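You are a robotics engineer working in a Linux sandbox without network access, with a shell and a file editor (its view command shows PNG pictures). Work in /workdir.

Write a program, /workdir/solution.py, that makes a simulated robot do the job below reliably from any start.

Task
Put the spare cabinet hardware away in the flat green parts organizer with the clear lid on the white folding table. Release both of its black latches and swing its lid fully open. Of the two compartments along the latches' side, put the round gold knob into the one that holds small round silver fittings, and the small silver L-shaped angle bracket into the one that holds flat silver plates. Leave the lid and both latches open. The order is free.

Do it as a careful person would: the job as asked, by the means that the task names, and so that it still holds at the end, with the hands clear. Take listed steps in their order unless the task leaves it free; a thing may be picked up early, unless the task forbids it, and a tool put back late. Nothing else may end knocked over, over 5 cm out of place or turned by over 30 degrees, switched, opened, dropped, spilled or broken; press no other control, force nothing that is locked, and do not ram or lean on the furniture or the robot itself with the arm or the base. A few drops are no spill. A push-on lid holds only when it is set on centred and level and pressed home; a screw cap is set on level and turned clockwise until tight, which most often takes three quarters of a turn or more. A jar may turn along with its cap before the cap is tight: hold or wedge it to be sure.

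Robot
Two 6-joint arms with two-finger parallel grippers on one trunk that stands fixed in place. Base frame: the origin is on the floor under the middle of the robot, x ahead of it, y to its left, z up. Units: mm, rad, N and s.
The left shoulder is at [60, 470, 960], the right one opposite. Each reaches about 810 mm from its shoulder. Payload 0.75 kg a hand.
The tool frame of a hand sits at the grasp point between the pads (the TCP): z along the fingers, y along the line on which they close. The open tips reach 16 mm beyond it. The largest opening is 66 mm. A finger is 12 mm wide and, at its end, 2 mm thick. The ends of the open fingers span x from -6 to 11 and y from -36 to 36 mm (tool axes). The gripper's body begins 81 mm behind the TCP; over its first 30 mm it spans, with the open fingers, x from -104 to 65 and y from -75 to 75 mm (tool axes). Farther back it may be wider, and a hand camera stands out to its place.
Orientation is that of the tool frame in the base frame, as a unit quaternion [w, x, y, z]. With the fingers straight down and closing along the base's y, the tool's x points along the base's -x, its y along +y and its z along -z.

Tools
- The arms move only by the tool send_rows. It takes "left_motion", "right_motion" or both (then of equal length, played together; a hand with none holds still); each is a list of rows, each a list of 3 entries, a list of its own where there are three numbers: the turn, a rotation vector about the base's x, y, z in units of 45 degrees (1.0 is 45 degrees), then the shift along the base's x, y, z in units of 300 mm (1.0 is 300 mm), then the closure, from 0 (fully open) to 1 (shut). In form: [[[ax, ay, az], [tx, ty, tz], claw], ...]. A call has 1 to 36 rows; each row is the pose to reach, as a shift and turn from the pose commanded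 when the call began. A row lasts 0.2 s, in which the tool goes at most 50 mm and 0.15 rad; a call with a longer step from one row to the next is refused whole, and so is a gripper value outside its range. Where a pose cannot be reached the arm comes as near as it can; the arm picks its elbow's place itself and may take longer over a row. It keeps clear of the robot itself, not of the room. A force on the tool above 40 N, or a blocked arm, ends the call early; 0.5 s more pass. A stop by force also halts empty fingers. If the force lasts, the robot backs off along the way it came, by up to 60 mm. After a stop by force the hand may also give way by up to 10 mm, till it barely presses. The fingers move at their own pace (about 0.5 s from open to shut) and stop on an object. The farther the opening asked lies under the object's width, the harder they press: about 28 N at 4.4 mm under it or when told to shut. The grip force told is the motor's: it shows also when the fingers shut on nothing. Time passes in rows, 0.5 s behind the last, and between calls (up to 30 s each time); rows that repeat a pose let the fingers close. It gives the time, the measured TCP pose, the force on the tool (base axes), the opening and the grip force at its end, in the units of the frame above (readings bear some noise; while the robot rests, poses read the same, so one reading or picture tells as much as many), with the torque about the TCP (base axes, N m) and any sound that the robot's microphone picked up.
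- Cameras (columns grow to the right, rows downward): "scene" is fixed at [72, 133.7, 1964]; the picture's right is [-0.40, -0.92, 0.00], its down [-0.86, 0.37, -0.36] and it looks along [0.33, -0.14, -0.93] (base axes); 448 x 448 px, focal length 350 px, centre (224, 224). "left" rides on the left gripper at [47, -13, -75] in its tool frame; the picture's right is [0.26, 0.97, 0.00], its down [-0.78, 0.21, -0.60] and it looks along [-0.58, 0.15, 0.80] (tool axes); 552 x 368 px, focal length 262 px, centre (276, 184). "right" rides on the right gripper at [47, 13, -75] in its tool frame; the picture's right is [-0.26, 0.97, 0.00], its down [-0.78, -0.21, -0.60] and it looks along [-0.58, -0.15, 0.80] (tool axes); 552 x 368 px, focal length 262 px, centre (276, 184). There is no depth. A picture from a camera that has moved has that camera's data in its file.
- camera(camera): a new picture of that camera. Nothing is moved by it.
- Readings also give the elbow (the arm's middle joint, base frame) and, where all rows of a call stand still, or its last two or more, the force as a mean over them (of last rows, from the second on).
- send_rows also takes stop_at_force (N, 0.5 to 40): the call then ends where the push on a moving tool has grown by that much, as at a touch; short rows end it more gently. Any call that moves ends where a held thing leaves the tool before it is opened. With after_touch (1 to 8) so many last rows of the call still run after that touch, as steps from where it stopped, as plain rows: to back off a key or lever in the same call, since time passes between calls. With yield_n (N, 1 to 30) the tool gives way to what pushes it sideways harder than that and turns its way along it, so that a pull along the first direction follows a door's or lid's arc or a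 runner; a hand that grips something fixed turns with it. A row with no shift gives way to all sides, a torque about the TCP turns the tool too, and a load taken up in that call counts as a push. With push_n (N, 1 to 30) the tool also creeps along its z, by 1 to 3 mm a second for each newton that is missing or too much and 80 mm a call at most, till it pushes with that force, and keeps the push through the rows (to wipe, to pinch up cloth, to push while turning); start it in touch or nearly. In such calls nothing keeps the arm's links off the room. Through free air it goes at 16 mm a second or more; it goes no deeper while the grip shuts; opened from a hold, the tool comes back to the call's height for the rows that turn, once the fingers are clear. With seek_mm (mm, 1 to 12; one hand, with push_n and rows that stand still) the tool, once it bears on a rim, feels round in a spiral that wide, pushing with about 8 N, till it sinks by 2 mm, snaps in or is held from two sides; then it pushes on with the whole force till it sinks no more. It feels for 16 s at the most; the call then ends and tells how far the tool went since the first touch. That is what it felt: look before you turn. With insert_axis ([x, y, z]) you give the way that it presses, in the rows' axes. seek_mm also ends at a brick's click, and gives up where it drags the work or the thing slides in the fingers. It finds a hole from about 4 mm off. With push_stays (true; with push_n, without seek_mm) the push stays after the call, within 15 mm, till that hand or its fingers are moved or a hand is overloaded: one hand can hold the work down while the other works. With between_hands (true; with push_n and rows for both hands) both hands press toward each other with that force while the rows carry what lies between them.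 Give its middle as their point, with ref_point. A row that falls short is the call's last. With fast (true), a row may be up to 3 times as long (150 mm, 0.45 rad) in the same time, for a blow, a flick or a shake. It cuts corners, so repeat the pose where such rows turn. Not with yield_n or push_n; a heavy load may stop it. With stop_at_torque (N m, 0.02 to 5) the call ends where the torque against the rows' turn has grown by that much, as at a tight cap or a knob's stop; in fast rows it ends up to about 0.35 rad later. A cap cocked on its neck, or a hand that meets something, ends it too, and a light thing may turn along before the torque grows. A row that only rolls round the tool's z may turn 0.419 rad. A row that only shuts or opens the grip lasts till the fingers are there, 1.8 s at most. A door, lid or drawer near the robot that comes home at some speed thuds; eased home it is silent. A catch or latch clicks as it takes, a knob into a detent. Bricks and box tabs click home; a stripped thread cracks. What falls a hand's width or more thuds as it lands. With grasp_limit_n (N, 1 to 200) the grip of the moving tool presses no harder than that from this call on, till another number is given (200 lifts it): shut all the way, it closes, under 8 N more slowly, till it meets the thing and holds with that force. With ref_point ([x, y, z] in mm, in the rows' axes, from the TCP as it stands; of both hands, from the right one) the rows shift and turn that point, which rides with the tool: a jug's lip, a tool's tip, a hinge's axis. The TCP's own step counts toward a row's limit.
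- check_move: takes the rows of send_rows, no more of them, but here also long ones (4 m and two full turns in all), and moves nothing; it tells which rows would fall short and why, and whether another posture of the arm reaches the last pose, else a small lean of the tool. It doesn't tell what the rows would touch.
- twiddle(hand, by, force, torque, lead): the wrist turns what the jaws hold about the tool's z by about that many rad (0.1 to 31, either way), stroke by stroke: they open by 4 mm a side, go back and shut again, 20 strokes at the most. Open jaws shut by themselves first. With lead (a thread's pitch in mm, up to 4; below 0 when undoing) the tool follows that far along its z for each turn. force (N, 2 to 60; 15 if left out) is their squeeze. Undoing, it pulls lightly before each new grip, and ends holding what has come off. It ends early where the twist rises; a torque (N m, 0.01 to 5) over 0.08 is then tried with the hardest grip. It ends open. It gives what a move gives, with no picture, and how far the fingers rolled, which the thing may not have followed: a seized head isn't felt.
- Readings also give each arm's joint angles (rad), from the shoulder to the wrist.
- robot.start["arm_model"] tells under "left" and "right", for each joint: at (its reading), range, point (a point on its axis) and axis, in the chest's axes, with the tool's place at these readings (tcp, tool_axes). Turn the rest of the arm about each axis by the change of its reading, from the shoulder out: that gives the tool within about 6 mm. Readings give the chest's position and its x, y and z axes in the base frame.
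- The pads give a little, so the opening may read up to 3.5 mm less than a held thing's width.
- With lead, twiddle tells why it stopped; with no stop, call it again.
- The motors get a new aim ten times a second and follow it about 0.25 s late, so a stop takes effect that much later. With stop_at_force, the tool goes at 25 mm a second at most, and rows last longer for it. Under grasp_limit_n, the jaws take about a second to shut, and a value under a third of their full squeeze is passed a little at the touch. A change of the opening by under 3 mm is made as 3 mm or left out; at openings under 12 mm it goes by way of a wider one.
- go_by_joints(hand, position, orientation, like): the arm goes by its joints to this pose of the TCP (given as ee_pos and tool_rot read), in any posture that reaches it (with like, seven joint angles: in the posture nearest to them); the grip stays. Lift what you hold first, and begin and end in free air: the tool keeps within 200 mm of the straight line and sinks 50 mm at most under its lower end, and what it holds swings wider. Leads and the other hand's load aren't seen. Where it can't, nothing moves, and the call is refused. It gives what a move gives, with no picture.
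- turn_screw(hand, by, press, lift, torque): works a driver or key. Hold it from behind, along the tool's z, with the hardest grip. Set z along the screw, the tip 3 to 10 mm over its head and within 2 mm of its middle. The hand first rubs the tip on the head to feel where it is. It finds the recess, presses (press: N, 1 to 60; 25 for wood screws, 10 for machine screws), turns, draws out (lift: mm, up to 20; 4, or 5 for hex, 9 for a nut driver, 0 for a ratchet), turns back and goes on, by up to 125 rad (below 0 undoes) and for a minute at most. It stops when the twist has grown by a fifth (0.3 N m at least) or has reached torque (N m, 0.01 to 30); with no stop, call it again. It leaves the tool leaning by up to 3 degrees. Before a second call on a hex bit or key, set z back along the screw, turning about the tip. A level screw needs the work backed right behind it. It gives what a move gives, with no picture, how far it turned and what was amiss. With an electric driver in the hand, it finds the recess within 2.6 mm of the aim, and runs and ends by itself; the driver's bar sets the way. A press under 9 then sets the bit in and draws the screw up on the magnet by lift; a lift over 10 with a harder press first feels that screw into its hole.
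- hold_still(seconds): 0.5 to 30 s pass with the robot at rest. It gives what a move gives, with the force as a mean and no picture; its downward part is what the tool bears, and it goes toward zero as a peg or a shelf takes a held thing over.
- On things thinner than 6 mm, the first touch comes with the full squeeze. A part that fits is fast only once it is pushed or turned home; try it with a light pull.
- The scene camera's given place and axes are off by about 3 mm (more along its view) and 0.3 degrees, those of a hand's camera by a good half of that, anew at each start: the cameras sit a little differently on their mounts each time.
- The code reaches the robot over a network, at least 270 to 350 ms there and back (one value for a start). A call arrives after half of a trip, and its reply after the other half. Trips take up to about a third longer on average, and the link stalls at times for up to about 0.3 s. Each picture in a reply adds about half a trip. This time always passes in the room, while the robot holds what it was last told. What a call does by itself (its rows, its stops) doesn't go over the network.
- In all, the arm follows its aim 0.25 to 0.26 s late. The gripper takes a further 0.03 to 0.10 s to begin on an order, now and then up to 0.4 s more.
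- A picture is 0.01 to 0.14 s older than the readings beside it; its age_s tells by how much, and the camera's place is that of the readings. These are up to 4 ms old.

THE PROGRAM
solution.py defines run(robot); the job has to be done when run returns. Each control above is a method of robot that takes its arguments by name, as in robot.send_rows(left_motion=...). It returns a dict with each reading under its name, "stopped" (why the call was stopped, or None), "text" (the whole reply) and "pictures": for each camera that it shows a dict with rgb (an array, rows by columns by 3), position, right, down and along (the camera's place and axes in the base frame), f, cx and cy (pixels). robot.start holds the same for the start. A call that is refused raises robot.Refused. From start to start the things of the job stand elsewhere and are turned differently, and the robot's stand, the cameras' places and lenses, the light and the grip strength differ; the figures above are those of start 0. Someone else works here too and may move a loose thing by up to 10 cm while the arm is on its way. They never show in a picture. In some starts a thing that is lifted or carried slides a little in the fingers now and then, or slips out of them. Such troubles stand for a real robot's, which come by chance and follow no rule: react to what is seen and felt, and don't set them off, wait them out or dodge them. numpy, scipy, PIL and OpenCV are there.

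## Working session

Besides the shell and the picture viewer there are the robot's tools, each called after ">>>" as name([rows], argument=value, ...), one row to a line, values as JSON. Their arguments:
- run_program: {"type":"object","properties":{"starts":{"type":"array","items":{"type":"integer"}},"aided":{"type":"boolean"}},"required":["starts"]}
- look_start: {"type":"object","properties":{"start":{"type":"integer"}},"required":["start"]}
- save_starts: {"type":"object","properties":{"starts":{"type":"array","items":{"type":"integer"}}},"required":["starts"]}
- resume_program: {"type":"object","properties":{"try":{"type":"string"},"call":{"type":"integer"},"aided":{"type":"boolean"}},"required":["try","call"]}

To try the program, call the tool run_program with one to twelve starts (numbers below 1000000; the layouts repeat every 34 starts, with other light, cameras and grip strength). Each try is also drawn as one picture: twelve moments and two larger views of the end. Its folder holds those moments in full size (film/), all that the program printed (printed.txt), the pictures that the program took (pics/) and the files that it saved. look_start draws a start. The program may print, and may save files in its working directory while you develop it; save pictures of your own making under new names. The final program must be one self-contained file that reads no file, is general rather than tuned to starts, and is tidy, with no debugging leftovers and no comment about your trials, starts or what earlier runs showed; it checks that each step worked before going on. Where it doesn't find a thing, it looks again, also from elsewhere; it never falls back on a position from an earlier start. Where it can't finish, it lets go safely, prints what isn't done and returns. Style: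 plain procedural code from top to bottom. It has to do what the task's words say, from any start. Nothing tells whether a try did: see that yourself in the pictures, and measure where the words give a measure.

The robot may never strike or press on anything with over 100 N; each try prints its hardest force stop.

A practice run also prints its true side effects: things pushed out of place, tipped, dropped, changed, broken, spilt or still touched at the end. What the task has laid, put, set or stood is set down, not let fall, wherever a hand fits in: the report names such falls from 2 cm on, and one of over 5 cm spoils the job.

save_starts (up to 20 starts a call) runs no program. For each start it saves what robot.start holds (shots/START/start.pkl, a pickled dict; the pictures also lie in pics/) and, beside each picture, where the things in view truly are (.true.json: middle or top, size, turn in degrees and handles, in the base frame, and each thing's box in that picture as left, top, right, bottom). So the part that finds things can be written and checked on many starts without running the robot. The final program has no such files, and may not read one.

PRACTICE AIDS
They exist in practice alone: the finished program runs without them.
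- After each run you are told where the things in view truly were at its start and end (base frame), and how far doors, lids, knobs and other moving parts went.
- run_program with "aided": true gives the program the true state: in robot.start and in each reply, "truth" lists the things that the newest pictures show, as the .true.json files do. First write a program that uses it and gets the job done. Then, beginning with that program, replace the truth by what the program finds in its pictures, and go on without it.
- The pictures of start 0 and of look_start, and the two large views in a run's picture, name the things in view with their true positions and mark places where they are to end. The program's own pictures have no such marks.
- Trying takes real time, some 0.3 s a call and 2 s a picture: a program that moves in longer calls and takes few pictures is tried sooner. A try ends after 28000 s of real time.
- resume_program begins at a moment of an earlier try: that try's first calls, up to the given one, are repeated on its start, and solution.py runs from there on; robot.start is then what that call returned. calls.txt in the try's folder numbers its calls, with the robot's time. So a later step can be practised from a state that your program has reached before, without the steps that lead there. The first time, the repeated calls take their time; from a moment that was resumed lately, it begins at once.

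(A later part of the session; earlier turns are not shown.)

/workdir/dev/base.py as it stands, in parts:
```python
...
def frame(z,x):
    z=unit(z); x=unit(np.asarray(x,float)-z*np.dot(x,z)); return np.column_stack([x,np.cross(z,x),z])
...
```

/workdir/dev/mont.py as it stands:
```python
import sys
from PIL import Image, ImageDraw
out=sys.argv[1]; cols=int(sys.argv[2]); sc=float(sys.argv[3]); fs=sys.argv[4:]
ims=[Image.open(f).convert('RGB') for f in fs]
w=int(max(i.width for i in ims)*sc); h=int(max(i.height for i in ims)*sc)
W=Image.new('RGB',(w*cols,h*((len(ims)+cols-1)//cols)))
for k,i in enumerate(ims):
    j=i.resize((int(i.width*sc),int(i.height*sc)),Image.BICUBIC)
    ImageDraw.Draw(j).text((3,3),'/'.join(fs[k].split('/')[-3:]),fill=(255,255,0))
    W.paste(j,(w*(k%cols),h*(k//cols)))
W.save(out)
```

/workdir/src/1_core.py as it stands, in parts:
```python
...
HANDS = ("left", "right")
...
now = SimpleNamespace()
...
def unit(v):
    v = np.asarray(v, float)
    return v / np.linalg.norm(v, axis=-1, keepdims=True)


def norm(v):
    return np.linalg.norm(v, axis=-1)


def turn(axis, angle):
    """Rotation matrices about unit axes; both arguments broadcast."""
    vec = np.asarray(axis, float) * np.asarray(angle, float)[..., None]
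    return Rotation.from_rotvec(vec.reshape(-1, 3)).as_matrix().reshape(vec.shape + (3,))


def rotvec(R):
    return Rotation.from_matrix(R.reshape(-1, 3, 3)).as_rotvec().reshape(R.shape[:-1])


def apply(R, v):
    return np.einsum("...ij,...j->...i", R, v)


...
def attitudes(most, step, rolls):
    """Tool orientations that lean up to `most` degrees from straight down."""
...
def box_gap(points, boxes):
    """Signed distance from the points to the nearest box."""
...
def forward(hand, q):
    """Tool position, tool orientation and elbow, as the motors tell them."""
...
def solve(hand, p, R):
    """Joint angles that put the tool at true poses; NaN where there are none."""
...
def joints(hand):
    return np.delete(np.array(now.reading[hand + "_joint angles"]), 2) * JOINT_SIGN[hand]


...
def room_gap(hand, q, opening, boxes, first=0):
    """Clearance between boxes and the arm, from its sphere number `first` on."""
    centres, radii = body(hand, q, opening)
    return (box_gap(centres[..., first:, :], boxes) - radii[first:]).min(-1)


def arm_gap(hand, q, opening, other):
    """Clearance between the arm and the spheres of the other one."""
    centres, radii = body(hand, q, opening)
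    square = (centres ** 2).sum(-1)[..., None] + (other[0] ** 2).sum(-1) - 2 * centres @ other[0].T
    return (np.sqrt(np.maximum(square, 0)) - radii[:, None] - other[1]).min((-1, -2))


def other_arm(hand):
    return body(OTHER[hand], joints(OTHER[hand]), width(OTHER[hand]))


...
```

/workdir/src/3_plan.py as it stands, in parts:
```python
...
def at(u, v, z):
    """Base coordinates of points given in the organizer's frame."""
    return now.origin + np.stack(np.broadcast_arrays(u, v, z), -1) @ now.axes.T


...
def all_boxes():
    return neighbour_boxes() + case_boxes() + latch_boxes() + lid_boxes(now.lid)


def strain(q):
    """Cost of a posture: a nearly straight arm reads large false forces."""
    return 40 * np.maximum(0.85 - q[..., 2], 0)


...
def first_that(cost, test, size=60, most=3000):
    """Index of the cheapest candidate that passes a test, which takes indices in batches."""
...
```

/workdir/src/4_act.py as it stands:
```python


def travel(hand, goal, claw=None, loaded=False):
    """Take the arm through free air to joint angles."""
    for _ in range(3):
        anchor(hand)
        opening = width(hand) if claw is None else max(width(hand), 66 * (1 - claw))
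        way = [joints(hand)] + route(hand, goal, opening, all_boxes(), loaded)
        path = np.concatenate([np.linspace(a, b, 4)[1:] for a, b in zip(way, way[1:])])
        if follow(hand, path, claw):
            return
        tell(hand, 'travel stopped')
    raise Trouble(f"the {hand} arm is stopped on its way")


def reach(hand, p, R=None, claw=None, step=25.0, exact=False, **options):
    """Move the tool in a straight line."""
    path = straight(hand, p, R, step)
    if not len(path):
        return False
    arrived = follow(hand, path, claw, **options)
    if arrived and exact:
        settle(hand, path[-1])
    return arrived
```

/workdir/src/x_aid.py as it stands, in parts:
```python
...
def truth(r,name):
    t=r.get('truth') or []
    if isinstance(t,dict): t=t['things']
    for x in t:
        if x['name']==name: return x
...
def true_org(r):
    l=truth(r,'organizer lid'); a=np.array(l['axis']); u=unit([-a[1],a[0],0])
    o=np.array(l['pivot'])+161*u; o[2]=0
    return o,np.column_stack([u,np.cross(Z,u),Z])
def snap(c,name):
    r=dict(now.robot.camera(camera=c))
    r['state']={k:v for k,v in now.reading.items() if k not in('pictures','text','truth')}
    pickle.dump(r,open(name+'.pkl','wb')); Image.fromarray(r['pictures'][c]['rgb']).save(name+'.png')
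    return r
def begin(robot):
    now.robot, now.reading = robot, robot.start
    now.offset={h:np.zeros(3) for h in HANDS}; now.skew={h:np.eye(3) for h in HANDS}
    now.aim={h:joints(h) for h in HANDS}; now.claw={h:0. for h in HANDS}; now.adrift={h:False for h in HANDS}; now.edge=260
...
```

>>> run_program(starts=[25,19,9,1], aided=true)

```text
start 25: the program ran to its end; ended at 33 s after 23 calls; force stops 0; side effects: none; picture: runs/013_start25/film.png
truly, at the start (base frame, mm): organizer left latch middle [233.0, -51.0, 957.0], turned to 0.0 degrees (shut 0.0, open 60.0); organizer right latch middle [231.0, -181.0, 957.0], turned to 0.0 degrees (shut 0.0, open 60.0); organizer lid middle [390.0, -119.0, 970.0], turned to -0.0 degrees (shut 0.0, open 105.0); brass cabinet knob middle [405.0, 52.0, 893.0], turned -142.0 degrees; angle bracket middle [312.0, 73.0, 900.0], turned 115.0 degrees; impact driver middle [380.0, -450.0, 1018.0], turned 10.0 degrees; impact driver chuck middle [459.0, -436.0, 1071.0], turned to 0.0 degrees (shut 0.0, open 360.0); impact driver battery middle [385.0, -449.0, 908.0], turned 10.0 degrees; plinth clip pack middle [400.0, 440.0, 896.0], turned 0.0 degrees; green parts cup middle [320.0, 310.0, 935.0], turned -90.0 degrees; lid middle [550.0, -640.0, 1120.0], turned -90.0 degrees; cam fitting middle [305.0, 325.0, 890.0], turned -95.0 degrees; cam fitting middle [335.0, 325.0, 890.0], turned -93.0 degrees; twist drill bit middle [300.0, -620.0, 884.0], turned -90.0 degrees; cam fitting middle [304.0, 296.0, 890.0], turned -88.0 degrees; cam fitting middle [336.0, 294.0, 890.0], turned -93.0 degrees
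truly, at the end (base frame, mm): organizer left latch middle [221.0, -47.0, 951.0], turned to 35.0 degrees (shut 0.0, open 60.0); organizer right latch middle [219.0, -177.0, 952.0], turned to 33.1 degrees (shut 0.0, open 60.0); organizer lid middle [396.0, -116.0, 970.0], turned to -0.0 degrees (shut 0.0, open 105.0); brass cabinet knob middle [405.0, 52.0, 893.0], turned -142.0 degrees; angle bracket middle [312.0, 73.0, 900.0], turned 115.0 degrees; organizer's front left compartment top [323.0, -58.0, 884.0], turned -89.0 degrees; hinge mounting plate middle [293.0, -32.0, 889.0], turned -91.0 degrees; hinge mounting plate middle [293.0, -81.0, 889.0], turned -89.0 degrees; hinge mounting plate middle [356.0, -34.0, 889.0], turned -87.0 degrees; hinge mounting plate middle [355.0, -82.0, 889.0], turned -92.0 degrees; parts organizer middle [394.0, -116.0, 916.0], turned -91.0 degrees; door damper middle [446.0, -55.0, 891.0], turned -88.0 degrees; cup hinge middle [350.0, 150.0, 888.0], turned -30.0 degrees; plinth clip pack middle [400.0, 440.0, 896.0], turned 0.0 degrees; green parts cup middle [320.0, 310.0, 935.0], turned -90.0 degrees; cam fitting middle [305.0, 325.0, 890.0], turned -95.0 degrees
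truly, parts that move: organizer left latch turns from 0 (shut) to 60 (open) degrees: 0 at the start, 0 to 35 on the way, 35 at the end; organizer right latch turns from 0 (shut) to 60 (open) degrees: 0 at the start, 0 to 33.1 on the way, 33.1 at the end; organizer lid turns from 0 (shut) to 105 (open) degrees: -0 at the start, -0 to -0 on the way, -0 at the end; impact driver chuck turns from 0 (shut) to 360 (open) degrees: 0 at the start, 0 to 0 on the way, 0 at the end
side 1 right 0 0.0 1.8378555320169163
press right t 9.3 tip [129.8  62.4 973.8] F [0.7, -0.6, 30.5] w 0.0   
22 right t 10.9 tip [131.1  61.6 974.5] F [7.2, 2.7, 36.0] w 21.9   
    grip 0.0 lean -0.3 
36 right t 12.5 tip [137.1  60.2 974.9] F [4.6, 1.1, 29.3] w 36.2   
    grip 0.5 lean 1.3 [('left latch', 0.0), ('right latch', 19.2), ('lid', -0.0), ([388.0, -118.0], -91.0)]
66 right t 14.7 tip [148.4  58.4 977.4] F [-2.6, -3.5, 27.0] w 65.6   
    grip 0.1 lean 3.6 [('left latch', 0.0), ('right latch', 33.0), ('lid', -0.0), ([390.0, -117.0], -91.0)]
up right t 16.6 tip [ 153.5   65.1 1012.9] F [-1.3, -0.8, -6.8] w 65.9   
side -1 right 0 0.0 1.3102949585858472
press right t 24.8 tip [132.6 -67.6 973.7] F [3.6, 3.7, 23.3] w 0.0   
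22 right t 26.4 tip [135.  -68.8 974.3] F [8.3, 8.0, 31.8] w 22.1   
    grip 0.5 lean -0.3 
36 right t 28.0 tip [141.1 -70.2 974.2] F [5.7, 5.3, 31.2] w 36.2   
    grip 0.3 lean 1.0 [('left latch', 25.8), ('right latch', 33.1), ('lid', -0.0), ([391.0, -116.0], -92.0)]
66 right t 30.3 tip [151.9 -73.2 976.7] F [5.8, 11.6, 33.7] w 65.6   
    grip 0.0 lean 2.8 [('left latch', 35.0), ('right latch', 33.1), ('lid', -0.0), ([395.0, -114.0], -92.0)]
up right t 32.2 tip [ 155.4  -66.9 1015.3] F [-7.4, -14.5, -7.0] w 65.9   
end [('left latch', 35.0), ('right latch', 33.1), ('lid', -0.0), ([394.0, -116.0], -91.0)]

start 19: the program ran to its end; ended at 23 s after 15 calls; force stops 2, the hardest at 40 N; side effects: none; picture: runs/013_start19/film.png
truly, at the start (base frame, mm): organizer left latch middle [465.0, 127.0, 957.0], turned to 0.0 degrees (shut 0.0, open 60.0); organizer right latch middle [335.0, 127.0, 957.0], turned to 0.0 degrees (shut 0.0, open 60.0); organizer lid middle [400.0, -31.0, 970.0], turned to -0.0 degrees (shut 0.0, open 105.0); brass cabinet knob middle [408.0, 229.0, 893.0], turned -102.0 degrees; organizer's front right compartment top [343.0, 43.0, 884.0], turned -178.0 degrees; angle bracket middle [326.0, 179.0, 900.0], turned 173.0 degrees; organizer's front left compartment top [457.0, 43.0, 884.0], turned -178.0 degrees; green parts cup middle [370.0, 460.0, 935.0], turned -90.0 degrees; impact driver middle [430.0, -300.0, 1018.0], turned 10.0 degrees; cam fitting middle [355.0, 475.0, 890.0], turned -95.0 degrees; cam fitting middle [354.0, 446.0, 890.0], turned -88.0 degrees; twist drill bit middle [350.0, -470.0, 884.0], turned -90.0 degrees; cam fitting middle [385.0, 475.0, 890.0], turned -93.0 degrees;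 cam fitting middle [386.0, 444.0, 890.0], turned -93.0 degrees; impact driver chuck middle [509.0, -286.0, 1071.0], turned to 0.0 degrees (shut 0.0, open 360.0); carpenter pencil middle [367.0, 380.0, 883.0], turned 0.0 degrees
truly, at the end (base frame, mm): organizer left latch middle [463.0, 139.0, 957.0], turned to 0.0 degrees (shut 0.0, open 60.0); organizer right latch middle [333.0, 138.0, 957.0], turned to 0.0 degrees (shut 0.0, open 60.0); organizer lid middle [399.0, -19.0, 970.0], turned to -0.0 degrees (shut 0.0, open 105.0); brass cabinet knob middle [408.0, 229.0, 893.0], turned -102.0 degrees; organizer's front right compartment top [342.0, 54.0, 884.0], turned -177.0 degrees; angle bracket middle [326.0, 179.0, 900.0], turned 172.0 degrees; organizer's front left compartment top [456.0, 55.0, 884.0], turned -177.0 degrees; hinge mounting plate middle [480.0, 85.0, 889.0], turned -180.0 degrees; hinge mounting plate middle [432.0, 85.0, 889.0], turned -178.0 degrees; hinge mounting plate middle [480.0, 22.0, 889.0], turned -175.0 degrees; hinge mounting plate middle [432.0, 22.0, 889.0], turned 179.0 degrees; parts organizer middle [399.0, -17.0, 916.0], turned -179.0 degrees; door damper middle [461.0, -69.0, 891.0], turned -176.0 degrees; impact driver middle [430.0, -300.0, 1018.0], turned 10.0 degrees; hinge leaflet middle [570.0, 255.0, 880.0], its own corners [[484.0, 290.0, 880.0], [511.0, 184.0, 880.0], [656.0, 220.0, 880.0], [629.0, 326.0, 881.0]], 100% lying open; fluted dowel middle [366.0, -70.0, 889.0], turned -175.0 degrees
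truly, parts that move: organizer left latch turns from 0 (shut) to 60 (open) degrees: 0 at the start, 0 to 0 on the way, 0 at the end; organizer right latch turns from 0 (shut) to 60 (open) degrees: 0 at the start, 0 to 0 on the way, 0 at the end; organizer lid turns from 0 (shut) to 105 (open) degrees: -0 at the start, -0 to -0 on the way, -0 at the end; impact driver chuck turns from 0 (shut) to 360 (open) degrees: 0 at the start, 0 to 0 on the way, 0 at the end
side 1 left 0 0.0 1.3381410321663123
press left t 8.5 tip [129.8  62.  972. ] F [3.6, -4.5, 31.5] w 0.0   
22 left t 10.2 tip [126.6  63.2 972.6] F [-1.7, 1.2, 0.4] w 21.3 stopped in row 4 (left hand): the force on the tool passed its limit at 40 N (the readings are from after the stop); the commanded pose is now the measured one  
    grip 0.1 lean -2.0 
up left t 11.5 tip [ 129.5   65.4 1045.1] F [-12.4, 15.0, -9.2] w 22.0   
side -1 left -15 0.0 1.0490192691557028
press left t 18.8 tip [132.4 -65.4 974.9] F [5.5, -8.1, 22.9] w 0.0   
22 left t 20.8 tip [128.8 -64.2 977.1] F [-6.1, 5.1, -3.9] w 21.7 stopped in row 4 (left hand): the force on the tool passed its limit at 40 N (the readings are from after the stop); the commanded pose is now the measured one  
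    grip 0.0 lean -2.9 
up left t 22.2 tip [ 130.6  -64.6 1052. ] F [-18.8, 20.6, -13.2] w 22.0   
end [('left latch', 0.0), ('right latch', 0.0), ('lid', -0.0), ([399.0, -17.0], -179.0)]

start 9: the program ran to its end; ended at 27 s after 19 calls; force stops 2, the hardest at 40 N; side effects: none; picture: runs/013_start9/film.png
truly, at the start (base frame, mm): organizer left latch middle [543.0, 87.0, 957.0], turned to 0.0 degrees (shut 0.0, open 60.0); organizer right latch middle [415.0, 70.0, 957.0], turned to 0.0 degrees (shut 0.0, open 60.0); organizer lid middle [500.0, -78.0, 970.0], turned to -0.0 degrees (shut 0.0, open 105.0); brass cabinet knob middle [473.0, 177.0, 893.0], turned -84.0 degrees; angle bracket middle [405.0, 159.0, 900.0], turned 152.0 degrees; organizer's front left compartment top [546.0, 3.0, 884.0], turned -171.0 degrees; impact driver middle [480.0, -350.0, 1018.0], turned 10.0 degrees; green parts cup middle [420.0, 410.0, 935.0], turned -90.0 degrees; twist drill bit middle [400.0, -520.0, 884.0], turned -90.0 degrees; cam fitting middle [404.0, 396.0, 890.0], turned -88.0 degrees; cam fitting middle [435.0, 425.0, 890.0], turned -93.0 degrees; impact driver chuck middle [559.0, -336.0, 1071.0], turned to 0.0 degrees (shut 0.0, open 360.0); cam fitting middle [436.0, 394.0, 890.0], turned -93.0 degrees; carpenter pencil middle [417.0, 330.0, 883.0], turned 0.0 degrees; impact driver battery middle [485.0, -349.0, 908.0], turned 10.0 degrees; plinth clip pack middle [500.0, 540.0, 896.0], turned 0.0 degrees
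truly, at the end (base frame, mm): organizer left latch middle [544.0, 107.0, 957.0], turned to 0.0 degrees (shut 0.0, open 60.0); organizer right latch middle [415.0, 94.0, 957.0], turned to 0.0 degrees (shut 0.0, open 60.0); organizer lid middle [495.0, -57.0, 970.0], turned to -0.0 degrees (shut 0.0, open 105.0); brass cabinet knob middle [473.0, 177.0, 893.0], turned -84.0 degrees; angle bracket middle [405.0, 159.0, 900.0], turned 152.0 degrees; hinge mounting plate middle [519.0, 46.0, 889.0], turned -171.0 degrees; hinge mounting plate middle [567.0, 52.0, 889.0], turned -174.0 degrees; hinge mounting plate middle [572.0, -11.0, 889.0], turned -170.0 degrees; hinge mounting plate middle [524.0, -17.0, 889.0], turned -176.0 degrees; parts organizer middle [495.0, -55.0, 916.0], turned -174.0 degrees; hinge leaflet middle [620.0, 205.0, 880.0], its own corners [[534.0, 240.0, 880.0], [561.0, 134.0, 880.0], [706.0, 170.0, 880.0], [679.0, 276.0, 881.0]], 100% lying open; door damper middle [562.0, -103.0, 891.0], turned -170.0 degrees; impact driver middle [480.0, -350.0, 1018.0], turned 10.0 degrees; impact driver direction switch middle [491.0, -352.0, 1039.0], slid to 0.0 (shut 0.0, open 7.0); cup hinge middle [450.0, 250.0, 888.0], turned -30.0 degrees; folding table middle [644.0, 0.0, 440.0], turned -91.0 degrees
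truly, parts that move: organizer left latch turns from 0 (shut) to 60 (open) degrees: 0 at the start, 0 to 0.1 on the way, 0 at the end; organizer right latch turns from 0 (shut) to 60 (open) degrees: 0 at the start, 0 to 0 on the way, 0 at the end; organizer lid turns from 0 (shut) to 105 (open) degrees: -0 at the start, -0 to -0 on the way, -0 at the end; impact driver chuck turns from 0 (shut) to 360 (open) degrees: 0 at the start, 0 to 0 on the way, 0 at the end; impact driver direction switch slides from 0 (shut) to 7 (open) mm: 0 at the start, 0 to 0 on the way, 0 at the end
side 1 left -20 -7.5 1.0401323852991349
press left t 8.0 tip [129.5  66.9 978.4] F [5.0, -10.9, 20.8] w 0.0   
22 left t 9.6 tip [129.6  67.2 978.9] F [9.1, -20.9, 30.7] w 20.3   
    grip 0.1 lean -3.6 
36 left t 10.7 tip [128.8  67.8 980.8] F [-5.2, 4.8, -2.6] w 31.0 stopped in row 2 (left hand): the force on the tool passed its limit at 40 N (the readings are from after the stop); the commanded pose is now the measured one  
    grip 0.0 lean -3.5 [('left latch', 0.0), ('right latch', 0.0), ('lid', -0.0), ([492.0, -64.0], -176.0)]
up left t 12.6 tip [ 130.6   66.5 1055. ] F [-13.4, 22.6, -11.5] w 35.7   
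side -1 left -45 -7.5 1.0430181890373533
press left t 21.1 tip [132.7 -68.4 982.8] F [9.9, -12.9, 20.2] w 0.0   
22 left t 22.8 tip [131.7 -65.6 984. ] F [14.0, -22.5, 28.0] w 20.3   
    grip 0.0 lean -1.2 
36 left t 24.6 tip [132.3 -63.5 983.6] F [-3.6, 4.4, -0.7] w 35.7 stopped in row 4 (left hand): the force on the tool passed its limit at 40 N (the readings are from after the stop); the commanded pose is now the measured one  
    grip 0.1 lean 0.1 [('left latch', 0.0), ('right latch', 0.0), ('lid', -0.0), ([495.0, -55.0], -174.0)]
up left t 26.4 tip [ 135.1  -64.  1058.8] F [-16.3, 21.2, -7.6] w 35.7   
end [('left latch', 0.0), ('right latch', 0.0), ('lid', -0.0), ([495.0, -55.0], -174.0)]

start 1: the program ran to its end; ended at 27 s after 17 calls; force stops 2, the hardest at 40 N; side effects: none; picture: runs/013_start1/film.png
truly, at the start (base frame, mm): organizer left latch middle [467.0, 89.0, 957.0], turned to 0.0 degrees (shut 0.0, open 60.0); organizer right latch middle [337.0, 79.0, 957.0], turned to 0.0 degrees (shut 0.0, open 60.0); organizer lid middle [414.0, -73.0, 970.0], turned to -0.0 degrees (shut 0.0, open 105.0); brass cabinet knob middle [405.0, 222.0, 893.0], turned 88.0 degrees; organizer's front right compartment top [351.0, -3.0, 884.0], turned -174.0 degrees; angle bracket middle [339.0, 206.0, 900.0], turned -102.0 degrees; green parts cup middle [370.0, 460.0, 935.0], turned -90.0 degrees; impact driver middle [430.0, -300.0, 1018.0], turned 10.0 degrees; cam fitting middle [355.0, 475.0, 890.0], turned -95.0 degrees; cam fitting middle [354.0, 446.0, 890.0], turned -88.0 degrees; twist drill bit middle [350.0, -470.0, 884.0], turned -90.0 degrees; cam fitting middle [385.0, 475.0, 890.0], turned -93.0 degrees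; cam fitting middle [386.0, 444.0, 890.0], turned -93.0 degrees; impact driver chuck middle [509.0, -286.0, 1071.0], turned to 0.0 degrees (shut 0.0, open 360.0); carpenter pencil middle [367.0, 380.0, 883.0], turned 0.0 degrees; lid middle [600.0, -490.0, 1120.0], turned -90.0 degrees
truly, at the end (base frame, mm): organizer left latch middle [468.0, 111.0, 957.0], turned to 0.0 degrees (shut 0.0, open 60.0); organizer right latch middle [338.0, 102.0, 957.0], turned to 0.0 degrees (shut 0.0, open 60.0); organizer lid middle [414.0, -51.0, 970.0], turned to -0.0 degrees (shut 0.0, open 105.0); brass cabinet knob middle [405.0, 222.0, 893.0], turned 88.0 degrees; hinge mounting plate middle [489.0, 57.0, 889.0], turned -176.0 degrees; hinge mounting plate middle [492.0, -5.0, 889.0], turned -172.0 degrees; hinge mounting plate middle [444.0, -9.0, 889.0], turned -177.0 degrees; cam fitting middle [373.0, 49.0, 890.0], turned -171.0 degrees; parts organizer middle [414.0, -49.0, 916.0], turned -176.0 degrees; cam fitting middle [378.0, -12.0, 890.0], turned 179.0 degrees; cam fitting middle [326.0, 47.0, 890.0], turned -178.0 degrees; cam fitting middle [330.0, -15.0, 890.0], turned -177.0 degrees; door damper middle [479.0, -98.0, 891.0], turned -171.0 degrees; impact driver middle [430.0, -300.0, 1018.0], turned 10.0 degrees; fluted dowel middle [383.0, -106.0, 889.0], turned -173.0 degrees; fluted dowel middle [337.0, -109.0, 889.0], turned 180.0 degrees
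truly, parts that move: organizer left latch turns from 0 (shut) to 60 (open) degrees: 0 at the start, 0 to 0 on the way, 0 at the end; organizer right latch turns from 0 (shut) to 60 (open) degrees: 0 at the start, 0 to 0 on the way, 0 at the end; organizer lid turns from 0 (shut) to 105 (open) degrees: -0 at the start, -0 to -0 on the way, -0 at the end; impact driver chuck turns from 0 (shut) to 360 (open) degrees: 0 at the start, 0 to 0 on the way, 0 at the end
side 1 left 0 0.0 1.078402561457446
press left t 8.2 tip [127.8  61.8 975.9] F [7.9, -11.5, 23.5] w 0.0   
22 left t 9.9 tip [128.2  62.3 977.2] F [-5.5, 5.8, -3.6] w 21.5 stopped in row 4 (left hand): the force on the tool passed its limit at 40 N (the readings are from after the stop); the commanded pose is now the measured one  
    grip 0.0 lean -5.1 
up left t 11.2 tip [ 128.9   63.7 1049.1] F [-17.2, 24.4, -13.8] w 21.8   
side -1 left -25 -7.5 1.0530669264739743
press left t 20.3 tip [130.1 -63.9 974.2] F [8.2, -13.4, 17.8] w 0.0   
22 left t 22.0 tip [129.4 -64.4 974.1] F [11.3, -21.1, 29.2] w 20.7   
    grip 0.1 lean -2.7 
36 left t 23.8 tip [130.7 -64.1 973.9] F [-2.0, 1.7, -0.4] w 35.5 stopped in row 4 (left hand): the force on the tool passed its limit at 40 N (the readings are from after the stop); the commanded pose is now the measured one  
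    grip 0.0 lean -2.1 [('left latch', 0.0), ('right latch', 0.0), ('lid', -0.0), ([414.0, -49.0], -176.0)]
up left t 25.7 tip [ 131.2  -64.6 1048.4] F [-18.8, 23.2, -11.9] w 35.9   
end [('left latch', 0.0), ('right latch', 0.0), ('lid', -0.0), ([414.0, -49.0], -176.0)]
```

```bash
cd /workdir/src; python3 - <<'EOF'
import pickle,numpy as np
exec(''.join(open(f).read() for f in('1_core.py','x_aid.py')))
np.set_printoptions(precision=3,suppress=True)
for i in (0,1,2,7):
    class Rb: start=pickle.load(open(f'../shots/{i}/start.pkl','rb'))
    begin(Rb)
    for h in HANDS:
        c=Rb.start['pictures'][h]; p=np.array(Rb.start[h+'_ee_pos']); q=Rb.start[h+'_tool_rot']; R=Rotation.from_quat(np.roll(q,-1)).as_matrix()
        pf,Rf,_=forward(h,joints(h))
        print(i,h,R.T@(c['position']-p),R.T@c['right'],R.T@c['along'],c['f'],c['cx'],c['cy'],pf-p,np.degrees(rotvec(Rf@R.T)))
print(c.keys())
EOF
cat > 5_look.py <<'EOF'


def mount(hand):
    """Place and axes of a hand's camera in its tool frame."""
    picture = now.robot.start["pictures"][hand]
    p = np.array(now.robot.start[hand + "_ee_pos"])
    R = Rotation.from_quat(np.roll(now.robot.start[hand + "_tool_rot"], -1)).as_matrix()
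    return R.T @ (picture["position"] - p), R.T @ np.column_stack([picture[k] for k in ("right", "down", "along")])


def plan_view(hand, target, distance, near, toward=-Z, extra=None):
    """Joint angles, close to `near`, from which the hand's camera sees a point above its fingers."""
    place, axes = mount(hand)
    ray = axes @ unit([0, -0.36, 1])
    R = attitudes(80, 10, 18)
    sight = apply(R, ray)
    q = solve(hand, target - distance * sight - apply(R, place), R)
    cost = np.degrees(np.arccos(np.clip(sight @ toward, -1, 1))) ** 2 / 40 + 12 * norm(q - near) + strain(q)
    if extra is not None:
        cost = cost + extra(R)
    cost[np.isnan(cost)] = np.inf
    line = target - np.linspace(45, distance, 12)[:, None] * sight[:, None]
    k = first_that(cost, lambda i: (room_gap(hand, q[i], 66, all_boxes()) > 28)
                   & (arm_gap(hand, q[i], 66, other_arm(hand)) > 40) & (box_gap(line[i], all_boxes()).min(1) > 8))
    return None if k is None else q[k]
EOF
cat > /workdir/dev/e14.py <<'EOF'

def run(robot):
    begin(robot); r=robot.start
    now.origin,now.axes=true_org(r); now.unlatched={-1:False,1:False}; now.lid=0
    d=truth(r,'impact driver'); now.driver=(np.array(d['centre'][:2]+[0.]),turn(Z,np.radians(d['yaw']))) if d else None
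    home={h:joints(h) for h in HANDS}; rng=np.random.default_rng(int(now.origin[0])); u,v,_=now.axes.T
    for h in HANDS:
        jobs=[(at(110,0,975),300,None),(at(140,65,975),190,u),(at(140,65,975),140,u),(at(140,-65,975),190,u),(at(150,0,975),200,v)]
        if h=='left':
            for n in('brass cabinet knob','angle bracket'):
                c=np.array(truth(r,n)['centre']); jobs+=[(c,220,None),(c,150,None)]
        for k,(t,dist,al) in enumerate(jobs):
            q=plan_view(h,t,dist,joints(h),extra=None if al is None else lambda R:60*(1-np.abs(R[...,1]@al)))
            if q is None: print(h,k,'no view'); continue
            try: travel(h,q,0)
            except Trouble as e: print(e); continue
            snap(h,'%s%d'%(h[0],k))
        travel(h,home[h])
    pickle.dump(robot.start,open('start.pkl','wb'))
EOF
cat 1_core.py 3_plan.py 4_act.py 5_look.py x_aid.py ../dev/e14.py > ../solution.py
```

```text
0 left [ 47.077 -12.206 -75.319] [ 0.257  0.966 -0.   ] [-0.576  0.154  0.803] 262.4 276.0 184.0 [ 0.452  0.1   -0.464] [ 0.     0.081 -0.   ]
0 right [ 47.098  12.586 -74.369] [-0.256  0.967  0.001] [-0.576 -0.154  0.803] 262.4 276.0 184.0 [ 0.458 -0.115  0.021] [-0.066  0.08  -0.116]
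1 left [ 47.106 -12.249 -75.55 ] [ 0.256  0.967 -0.002] [-0.576  0.153  0.803] 262.4 276.0 184.0 [ 0.437  0.197 -0.41 ] [-0.005  0.195  0.037]
1 right [ 47.048  12.538 -74.537] [-0.257  0.966 -0.002] [-0.576 -0.152  0.803] 262.4 276.0 184.0 [0.261 0.203 0.103] [0.006 0.081 0.02 ]
2 left [ 47.453 -12.261 -75.248] [0.256 0.967 0.   ] [-0.577  0.152  0.802] 262.4 276.0 184.0 [ 0.348 -0.003 -0.345] [-0.005  0.08  -0.135]
2 right [ 47.594  12.463 -73.841] [-0.255  0.967 -0.001] [-0.577 -0.152  0.802] 262.4 276.0 184.0 [ 0.158  0.122 -0.179] [0.006 0.081 0.078]
7 left [ 47.029 -12.456 -75.351] [0.255 0.967 0.001] [-0.577  0.152  0.803] 262.4 276.0 184.0 [ 0.248  0.097 -0.145] [-0.005  0.08  -0.078]
7 right [ 46.92  12.32 -74.12] [-0.256  0.967  0.001] [-0.577 -0.153  0.802] 262.4 276.0 184.0 [ 0.352  0.119 -0.264] [0.001 0.081 0.115]
dict_keys(['position', 'right', 'down', 'along', 'f', 'cx', 'cy', 'age_s', 'rgb'])
```

>>> run_program(starts=[1,3,7,15,22,30], aided=true)

```text
start 1: the program ran to its end; ended at 47 s after 30 calls; force stops 0; side effects: none; picture: runs/014_start1/film.png
truly, at the start (base frame, mm): organizer left latch middle [467.0, 89.0, 957.0], turned to 0.0 degrees (shut 0.0, open 60.0); organizer right latch middle [337.0, 79.0, 957.0], turned to 0.0 degrees (shut 0.0, open 60.0); organizer lid middle [414.0, -73.0, 970.0], turned to -0.0 degrees (shut 0.0, open 105.0); brass cabinet knob middle [405.0, 222.0, 893.0], turned 88.0 degrees; organizer's front right compartment top [351.0, -3.0, 884.0], turned -174.0 degrees; angle bracket middle [339.0, 206.0, 900.0], turned -102.0 degrees; green parts cup middle [370.0, 460.0, 935.0], turned -90.0 degrees; impact driver middle [430.0, -300.0, 1018.0], turned 10.0 degrees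; cam fitting middle [355.0, 475.0, 890.0], turned -95.0 degrees; cam fitting middle [354.0, 446.0, 890.0], turned -88.0 degrees; twist drill bit middle [350.0, -470.0, 884.0], turned -90.0 degrees; cam fitting middle [385.0, 475.0, 890.0], turned -93.0 degrees; cam fitting middle [386.0, 444.0, 890.0], turned -93.0 degrees; impact driver chuck middle [509.0, -286.0, 1071.0], turned to 0.0 degrees (shut 0.0, open 360.0); carpenter pencil middle [367.0, 380.0, 883.0], turned 0.0 degrees; lid middle [600.0, -490.0, 1120.0], turned -90.0 degrees
truly, at the end (base frame, mm): organizer left latch middle [467.0, 89.0, 957.0], turned to 0.0 degrees (shut 0.0, open 60.0); organizer right latch middle [337.0, 79.0, 957.0], turned to 0.0 degrees (shut 0.0, open 60.0); organizer lid middle [414.0, -73.0, 970.0], turned to -0.0 degrees (shut 0.0, open 105.0); brass cabinet knob middle [450.0, 149.0, 893.0], turned 82.0 degrees; organizer's front right compartment top [351.0, -3.0, 884.0], turned -174.0 degrees; angle bracket middle [339.0, 206.0, 900.0], turned -102.0 degrees; impact driver middle [430.0, -300.0, 1018.0], turned 10.0 degrees; green parts cup middle [370.0, 460.0, 935.0], turned -90.0 degrees; twist drill bit middle [350.0, -470.0, 884.0], turned -90.0 degrees; impact driver chuck middle [509.0, -286.0, 1071.0], turned to 0.0 degrees (shut 0.0, open 360.0); lid middle [600.0, -490.0, 1120.0], turned -90.0 degrees; carpenter pencil middle [367.0, 380.0, 883.0], turned 0.0 degrees; impact driver battery middle [435.0, -299.0, 908.0], turned 10.0 degrees; cup hinge middle [400.0, 300.0, 888.0], turned -30.0 degrees; water bottle middle [600.0, -490.0, 1001.0], turned -90.0 degrees; impact driver battery release catch middle [494.0, -289.0, 908.0], turned to -0.0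 degrees (shut 0.0, open 14.0)
truly, parts that move: organizer left latch turns from 0 (shut) to 60 (open) degrees: 0 at the start, 0 to 0 on the way, 0 at the end; organizer right latch turns from 0 (shut) to 60 (open) degrees: 0 at the start, 0 to 0 on the way, 0 at the end; organizer lid turns from 0 (shut) to 105 (open) degrees: -0 at the start, -0 to -0 on the way, -0 at the end; impact driver chuck turns from 0 (shut) to 360 (open) degrees: 0 at the start, 0 to 0 on the way, 0 at the end; impact driver battery release catch turns from 0 (shut) to 14 (open) degrees: -0 at the start, -0 to -0 on the way, -0 at the end

start 3: the program ran to its end; ended at 67 s after 32 calls; force stops 0; side effects: none; picture: runs/014_start3/film.png
truly, at the start (base frame, mm): organizer left latch middle [600.0, -196.0, 957.0], turned to 0.0 degrees (shut 0.0, open 60.0); organizer right latch middle [518.0, -96.0, 957.0], turned to 0.0 degrees (shut 0.0, open 60.0); organizer lid middle [437.0, -246.0, 970.0], turned to -0.0 degrees (shut 0.0, open 105.0); brass cabinet knob middle [444.0, 15.0, 893.0], turned -28.0 degrees; organizer's front right compartment top [458.0, -155.0, 884.0], turned 131.0 degrees; angle bracket middle [345.0, 3.0, 900.0], turned -180.0 degrees; impact driver middle [430.0, -500.0, 1018.0], turned 10.0 degrees; impact driver chuck middle [509.0, -486.0, 1071.0], turned to 0.0 degrees (shut 0.0, open 360.0); impact driver battery middle [435.0, -499.0, 908.0], turned 10.0 degrees; door damper middle [390.0, -364.0, 891.0], turned 131.0 degrees; plinth clip pack middle [450.0, 390.0, 896.0], turned 0.0 degrees; impact driver battery release catch middle [494.0, -489.0, 908.0], turned to -0.0 degrees (shut 0.0, open 14.0); green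 parts cup middle [370.0, 260.0, 935.0], turned -90.0 degrees; fluted dowel middle [330.0, -291.0, 889.0], turned 134.0 degrees; door damper middle [439.0, -324.0, 891.0], turned 133.0 degrees; fluted dowel middle [301.0, -254.0, 889.0], turned 127.0 degrees
truly, at the end (base frame, mm): organizer left latch middle [600.0, -196.0, 957.0], turned to 0.0 degrees (shut 0.0, open 60.0); organizer right latch middle [518.0, -96.0, 957.0], turned to 0.0 degrees (shut 0.0, open 60.0); organizer lid middle [437.0, -246.0, 970.0], turned to -0.0 degrees (shut 0.0, open 105.0); brass cabinet knob middle [444.0, 15.0, 893.0], turned -28.0 degrees; organizer's front right compartment top [458.0, -155.0, 884.0], turned 131.0 degrees; angle bracket middle [345.0, 3.0, 900.0], turned -180.0 degrees; impact driver middle [430.0, -500.0, 1018.0], turned 10.0 degrees; impact driver chuck middle [509.0, -486.0, 1071.0], turned to 0.0 degrees (shut 0.0, open 360.0); impact driver battery middle [435.0, -499.0, 908.0], turned 10.0 degrees; door damper middle [390.0, -364.0, 891.0], turned 131.0 degrees; plinth clip pack middle [450.0, 390.0, 896.0], turned 0.0 degrees; impact driver battery release catch middle [494.0, -489.0, 908.0], turned to -0.0 degrees (shut 0.0, open 14.0); fluted dowel middle [330.0, -291.0, 889.0], turned 134.0 degrees; green parts cup middle [370.0, 260.0, 935.0], turned -90.0 degrees; door damper middle [439.0, -324.0, 891.0], turned 133.0 degrees; fluted dowel middle [301.0, -254.0, 889.0], turned 127.0 degrees
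truly, parts that move: organizer left latch turns from 0 (shut) to 60 (open) degrees: 0 at the start, 0 to 0 on the way, 0 at the end; organizer right latch turns from 0 (shut) to 60 (open) degrees: 0 at the start, 0 to 0 on the way, 0 at the end; organizer lid turns from 0 (shut) to 105 (open) degrees: -0 at the start, -0 to -0 on the way, -0 at the end; impact driver chuck turns from 0 (shut) to 360 (open) degrees: 0 at the start, 0 to 0 on the way, 0 at the end; impact driver battery release catch turns from 0 (shut) to 14 (open) degrees: -0 at the start, -0 to -0 on the way, -0 at the end; impact driver direction switch slides from 0 (shut) to 7 (open) mm: 0 at the start, 0 to 0 on the way, 0 at the end; impact driver trigger slides from 0 (shut) to 8 (open) mm: -0 at the start, -0 to -0 on the way, -0 at the end

start 7: the program ran to its end; ended at 45 s after 28 calls; force stops 0; side effects: none; picture: runs/014_start7/film.png
truly, at the start (base frame, mm): organizer left latch middle [419.0, -166.0, 957.0], turned to 0.0 degrees (shut 0.0, open 60.0); organizer right latch middle [548.0, -179.0, 957.0], turned to 0.0 degrees (shut 0.0, open 60.0); organizer lid middle [500.0, -16.0, 970.0], turned to -0.0 degrees (shut 0.0, open 105.0); brass cabinet knob middle [458.0, 212.0, 893.0], turned -1.0 degrees; organizer's front right compartment top [549.0, -95.0, 884.0], turned -4.0 degrees; angle bracket middle [323.0, 211.0, 900.0], turned -96.0 degrees; green parts cup middle [370.0, 460.0, 935.0], turned -90.0 degrees; impact driver middle [430.0, -300.0, 1018.0], turned 10.0 degrees; cam fitting middle [355.0, 475.0, 890.0], turned -95.0 degrees; cam fitting middle [354.0, 446.0, 890.0], turned -88.0 degrees; twist drill bit middle [350.0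, -470.0, 884.0], turned -90.0 degrees; cam fitting middle [385.0, 475.0, 890.0], turned -93.0 degrees; cam fitting middle [386.0, 444.0, 890.0], turned -93.0 degrees; impact driver chuck middle [509.0, -286.0, 1071.0], turned to 0.0 degrees (shut 0.0, open 360.0); carpenter pencil middle [367.0, 380.0, 883.0], turned 0.0 degrees; lid middle [600.0, -490.0, 1120.0], turned -90.0 degrees
truly, at the end (base frame, mm): organizer left latch middle [419.0, -166.0, 957.0], turned to 0.0 degrees (shut 0.0, open 60.0); organizer right latch middle [548.0, -179.0, 957.0], turned to 0.0 degrees (shut 0.0, open 60.0); organizer lid middle [500.0, -16.0, 970.0], turned to -0.0 degrees (shut 0.0, open 105.0); brass cabinet knob middle [458.0, 212.0, 893.0], turned -1.0 degrees; organizer's front right compartment top [549.0, -95.0, 884.0], turned -4.0 degrees; angle bracket middle [323.0, 211.0, 900.0], turned -96.0 degrees; impact driver middle [430.0, -300.0, 1018.0], turned 10.0 degrees; green parts cup middle [370.0, 460.0, 935.0], turned -90.0 degrees; twist drill bit middle [350.0, -470.0, 884.0], turned -90.0 degrees; impact driver chuck middle [509.0, -286.0, 1071.0], turned to 0.0 degrees (shut 0.0, open 360.0); lid middle [600.0, -490.0, 1120.0], turned -90.0 degrees; carpenter pencil middle [367.0, 380.0, 883.0], turned 0.0 degrees; plinth clip pack middle [450.0, 590.0, 896.0], turned 0.0 degrees; impact driver battery middle [435.0, -299.0, 908.0], turned 10.0 degrees; cup hinge middle [400.0, 300.0, 888.0], turned -30.0 degrees; water bottle middle [600.0, -490.0, 1001.0], turned -90.0 degrees
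truly, parts that move: organizer left latch turns from 0 (shut) to 60 (open) degrees: 0 at the start, 0 to 0 on the way, 0 at the end; organizer right latch turns from 0 (shut) to 60 (open) degrees: 0 at the start, 0 to 0 on the way, 0 at the end; organizer lid turns from 0 (shut) to 105 (open) degrees: -0 at the start, -0 to -0 on the way, -0 at the end; impact driver chuck turns from 0 (shut) to 360 (open) degrees: 0 at the start, 0 to 0 on the way, 0 at the end; impact driver direction switch slides from 0 (shut) to 7 (open) mm: 0 at the start, 0 to 0 on the way, 0 at the end; impact driver battery release catch turns from 0 (shut) to 14 (open) degrees: -0 at the start, -0 to -0 on the way, -0 at the end; impact driver trigger slides from 0 (shut) to 8 (open) mm: -0 at the start, -0 to -0 on the way, -0 at the end
left 2 no view

start 15: the program ran to its end; ended at 47 s after 30 calls; force stops 0; side effects: none; picture: runs/014_start15/film.png
truly, at the start (base frame, mm): organizer left latch middle [268.0, 3.0, 957.0], turned to 0.0 degrees (shut 0.0, open 60.0); organizer right latch middle [233.0, -122.0, 957.0], turned to 0.0 degrees (shut 0.0, open 60.0); organizer lid middle [402.0, -102.0, 970.0], turned to -0.0 degrees (shut 0.0, open 105.0); brass cabinet knob middle [291.0, 154.0, 893.0], turned -67.0 degrees; angle bracket middle [264.0, 217.0, 900.0], turned 174.0 degrees; organizer's front left compartment top [346.0, -27.0, 884.0], turned -104.0 degrees; impact driver middle [380.0, -350.0, 1018.0], turned 10.0 degrees; impact driver chuck middle [459.0, -336.0, 1071.0], turned to 0.0 degrees (shut 0.0, open 360.0); green parts cup middle [320.0, 410.0, 935.0], turned -90.0 degrees; lid middle [550.0, -540.0, 1120.0], turned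 -90.0 degrees; cam fitting middle [305.0, 425.0, 890.0], turned -95.0 degrees; cam fitting middle [335.0, 425.0, 890.0], turned -93.0 degrees; cam fitting middle [304.0, 396.0, 890.0], turned -88.0 degrees; twist drill bit middle [300.0, -520.0, 884.0], turned -90.0 degrees; cam fitting middle [336.0, 394.0, 890.0], turned -93.0 degrees; plinth clip pack middle [400.0, 540.0, 896.0], turned 0.0 degrees
truly, at the end (base frame, mm): organizer left latch middle [268.0, 3.0, 957.0], turned to 0.0 degrees (shut 0.0, open 60.0); organizer right latch middle [233.0, -122.0, 957.0], turned to 0.0 degrees (shut 0.0, open 60.0); organizer lid middle [402.0, -102.0, 970.0], turned to -0.0 degrees (shut 0.0, open 105.0); brass cabinet knob middle [340.0, 117.0, 893.0], turned -63.0 degrees; angle bracket middle [264.0, 217.0, 900.0], turned 174.0 degrees; organizer's front left compartment top [346.0, -27.0, 884.0], turned -104.0 degrees; impact driver middle [380.0, -350.0, 1018.0], turned 10.0 degrees; impact driver chuck middle [459.0, -336.0, 1071.0], turned to 0.0 degrees (shut 0.0, open 360.0); green parts cup middle [320.0, 410.0, 935.0], turned -90.0 degrees; lid middle [550.0, -540.0, 1120.0], turned -90.0 degrees; twist drill bit middle [300.0, -520.0, 884.0], turned -90.0 degrees; impact driver battery middle [385.0, -349.0, 908.0], turned 10.0 degrees; plinth clip pack middle [400.0, 540.0, 896.0], turned 0.0 degrees; carpenter pencil middle [317.0, 330.0, 883.0], turned 0.0 degrees; water bottle middle [550.0, -540.0, 1001.0], turned -90.0 degrees; hinge pack middle [510.0, 325.0, 919.0], turned 9.0 degrees
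truly, parts that move: organizer left latch turns from 0 (shut) to 60 (open) degrees: 0 at the start, 0 to 0 on the way, 0 at the end; organizer right latch turns from 0 (shut) to 60 (open) degrees: 0 at the start, 0 to 0 on the way, 0 at the end; organizer lid turns from 0 (shut) to 105 (open) degrees: -0 at the start, -0 to -0 on the way, -0 at the end; impact driver chuck turns from 0 (shut) to 360 (open) degrees: 0 at the start, 0 to 0 on the way, 0 at the end; impact driver direction switch slides from 0 (shut) to 7 (open) mm: 0 at the start, 0 to 0 on the way, 0 at the end; impact driver trigger slides from 0 (shut) to 8 (open) mm: -0 at the start, -0 to -0 on the way, -0 at the end

start 22: the program ran to its end; ended at 53 s after 29 calls; force stops 0; side effects: none; picture: runs/014_start22/film.png
truly, at the start (base frame, mm): organizer left latch middle [459.0, -210.0, 957.0], turned to 0.0 degrees (shut 0.0, open 60.0); organizer right latch middle [588.0, -192.0, 957.0], turned to 0.0 degrees (shut 0.0, open 60.0); organizer lid middle [501.0, -45.0, 970.0], turned to -0.0 degrees (shut 0.0, open 105.0); brass cabinet knob middle [544.0, 229.0, 893.0], turned -97.0 degrees; organizer's front right compartment top [568.0, -110.0, 884.0], turned 10.0 degrees; angle bracket middle [431.0, 207.0, 900.0], turned -24.0 degrees; organizer's front left compartment top [455.0, -126.0, 884.0], turned 10.0 degrees; green parts cup middle [470.0, 460.0, 935.0], turned -90.0 degrees; impact driver middle [530.0, -300.0, 1018.0], turned 10.0 degrees; twist drill bit middle [450.0, -470.0, 884.0], turned -90.0 degrees; cam fitting middle [485.0, 475.0, 890.0], turned -93.0 degrees; cam fitting middle [486.0, 444.0, 890.0], turned -93.0 degrees; carpenter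 pencil middle [467.0, 380.0, 883.0], turned 0.0 degrees; impact driver chuck middle [609.0, -286.0, 1071.0], turned to 0.0 degrees (shut 0.0, open 360.0); cup hinge middle [500.0, 300.0, 888.0], turned -30.0 degrees; impact driver battery middle [535.0, -299.0, 908.0], turned 10.0 degrees
truly, at the end (base frame, mm): organizer left latch middle [459.0, -210.0, 957.0], turned to 0.0 degrees (shut 0.0, open 60.0); organizer right latch middle [588.0, -192.0, 957.0], turned to 0.0 degrees (shut 0.0, open 60.0); organizer lid middle [501.0, -45.0, 970.0], turned to -0.0 degrees (shut 0.0, open 105.0); brass cabinet knob middle [544.0, 229.0, 893.0], turned -97.0 degrees; organizer's front right compartment top [568.0, -110.0, 884.0], turned 10.0 degrees; angle bracket middle [431.0, 207.0, 900.0], turned -24.0 degrees; organizer's front left compartment top [455.0, -126.0, 884.0], turned 10.0 degrees; green parts cup middle [470.0, 460.0, 935.0], turned -90.0 degrees; impact driver middle [530.0, -300.0, 1018.0], turned 10.0 degrees; twist drill bit middle [450.0, -470.0, 884.0], turned -90.0 degrees; carpenter pencil middle [467.0, 380.0, 883.0], turned 0.0 degrees; impact driver chuck middle [609.0, -286.0, 1071.0], turned to 0.0 degrees (shut 0.0, open 360.0); impact driver battery middle [535.0, -299.0, 908.0], turned 10.0 degrees; cup hinge middle [500.0, 300.0, 888.0], turned -30.0 degrees; plinth clip pack middle [550.0, 590.0, 896.0], turned 0.0 degrees; hinge mounting plate middle [435.0, -161.0, 889.0], turned 8.0 degrees
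truly, parts that move: organizer left latch turns from 0 (shut) to 60 (open) degrees: 0 at the start, 0 to 0 on the way, 0 at the end; organizer right latch turns from 0 (shut) to 60 (open) degrees: 0 at the start, 0 to 0 on the way, 0 at the end; organizer lid turns from 0 (shut) to 105 (open) degrees: -0 at the start, -0 to -0 on the way, -0 at the end; impact driver chuck turns from 0 (shut) to 360 (open) degrees: 0 at the start, 0 to 0 on the way, 0 at the end; impact driver battery release catch turns from 0 (shut) to 14 (open) degrees: -0 at the start, -0 to -0 on the way, -0 at the end; impact driver trigger slides from 0 (shut) to 8 (open) mm: -0 at the start, -0 to -0 on the way, -0 at the end; impact driver direction switch slides from 0 (shut) to 7 (open) mm: 0 at the start, 0 to 0 on the way, 0 at the end
left 2 no view

start 30: the program ran to its end; ended at 47 s after 30 calls; force stops 0; side effects: none; picture: runs/014_start30/film.png
truly, at the start (base frame, mm): organizer left latch middle [524.0, 142.0, 957.0], turned to 0.0 degrees (shut 0.0, open 60.0); organizer right latch middle [396.0, 118.0, 957.0], turned to 0.0 degrees (shut 0.0, open 60.0); organizer lid middle [489.0, -25.0, 970.0], turned to -0.0 degrees (shut 0.0, open 105.0); brass cabinet knob middle [443.0, 210.0, 893.0], turned 14.0 degrees; angle bracket middle [355.0, 224.0, 900.0], turned 107.0 degrees; green parts cup middle [370.0, 460.0, 935.0], turned -90.0 degrees; impact driver middle [430.0, -300.0, 1018.0], turned 10.0 degrees; cam fitting middle [355.0, 475.0, 890.0], turned -95.0 degrees; cam fitting middle [354.0, 446.0, 890.0], turned -88.0 degrees; twist drill bit middle [350.0, -470.0, 884.0], turned -90.0 degrees; cam fitting middle [385.0,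 475.0, 890.0], turned -93.0 degrees; cam fitting middle [386.0, 444.0, 890.0], turned -93.0 degrees; impact driver chuck middle [509.0, -286.0, 1071.0], turned to 0.0 degrees (shut 0.0, open 360.0); carpenter pencil middle [367.0, 380.0, 883.0], turned 0.0 degrees; lid middle [600.0, -490.0, 1120.0], turned -90.0 degrees; plinth clip pack middle [450.0, 590.0, 896.0], turned 0.0 degrees
truly, at the end (base frame, mm): organizer left latch middle [524.0, 142.0, 957.0], turned to 0.0 degrees (shut 0.0, open 60.0); organizer right latch middle [396.0, 118.0, 957.0], turned to 0.0 degrees (shut 0.0, open 60.0); organizer lid middle [489.0, -25.0, 970.0], turned to -0.0 degrees (shut 0.0, open 105.0); brass cabinet knob middle [443.0, 210.0, 893.0], turned 14.0 degrees; angle bracket middle [355.0, 224.0, 900.0], turned 107.0 degrees; green parts cup middle [370.0, 460.0, 935.0], turned -90.0 degrees; impact driver middle [430.0, -300.0, 1018.0], turned 10.0 degrees; cam fitting middle [355.0, 475.0, 890.0], turned -95.0 degrees; cam fitting middle [354.0, 446.0, 890.0], turned -88.0 degrees; twist drill bit middle [350.0, -470.0, 884.0], turned -90.0 degrees; cam fitting middle [385.0, 475.0, 890.0], turned -93.0 degrees; cam fitting middle [386.0, 444.0, 890.0], turned -93.0 degrees; impact driver chuck middle [509.0, -286.0, 1071.0], turned to 0.0 degrees (shut 0.0, open 360.0); carpenter pencil middle [367.0, 380.0, 883.0], turned 0.0 degrees; lid middle [600.0, -490.0, 1120.0], turned -90.0 degrees; impact driver battery middle [435.0, -299.0, 908.0], turned 10.0 degrees
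truly, parts that move: organizer left latch turns from 0 (shut) to 60 (open) degrees: 0 at the start, 0 to 0 on the way, 0 at the end; organizer right latch turns from 0 (shut) to 60 (open) degrees: 0 at the start, 0 to 0 on the way, 0 at the end; organizer lid turns from 0 (shut) to 105 (open) degrees: -0 at the start, -0 to -0 on the way, -0 at the end; impact driver chuck turns from 0 (shut) to 360 (open) degrees: 0 at the start, 0 to 0 on the way, 0 at the end
```

```bash
cd /workdir; python3 dev/mont.py dev/m.png 3 1.0 runs/014_start1/{l0,l1,l2,l4,r0,r1}.png runs/014_start22/{r0,r2,r3}.png runs/014_start15/{l0,r3,r4}.png
```

```text
(no output)
```

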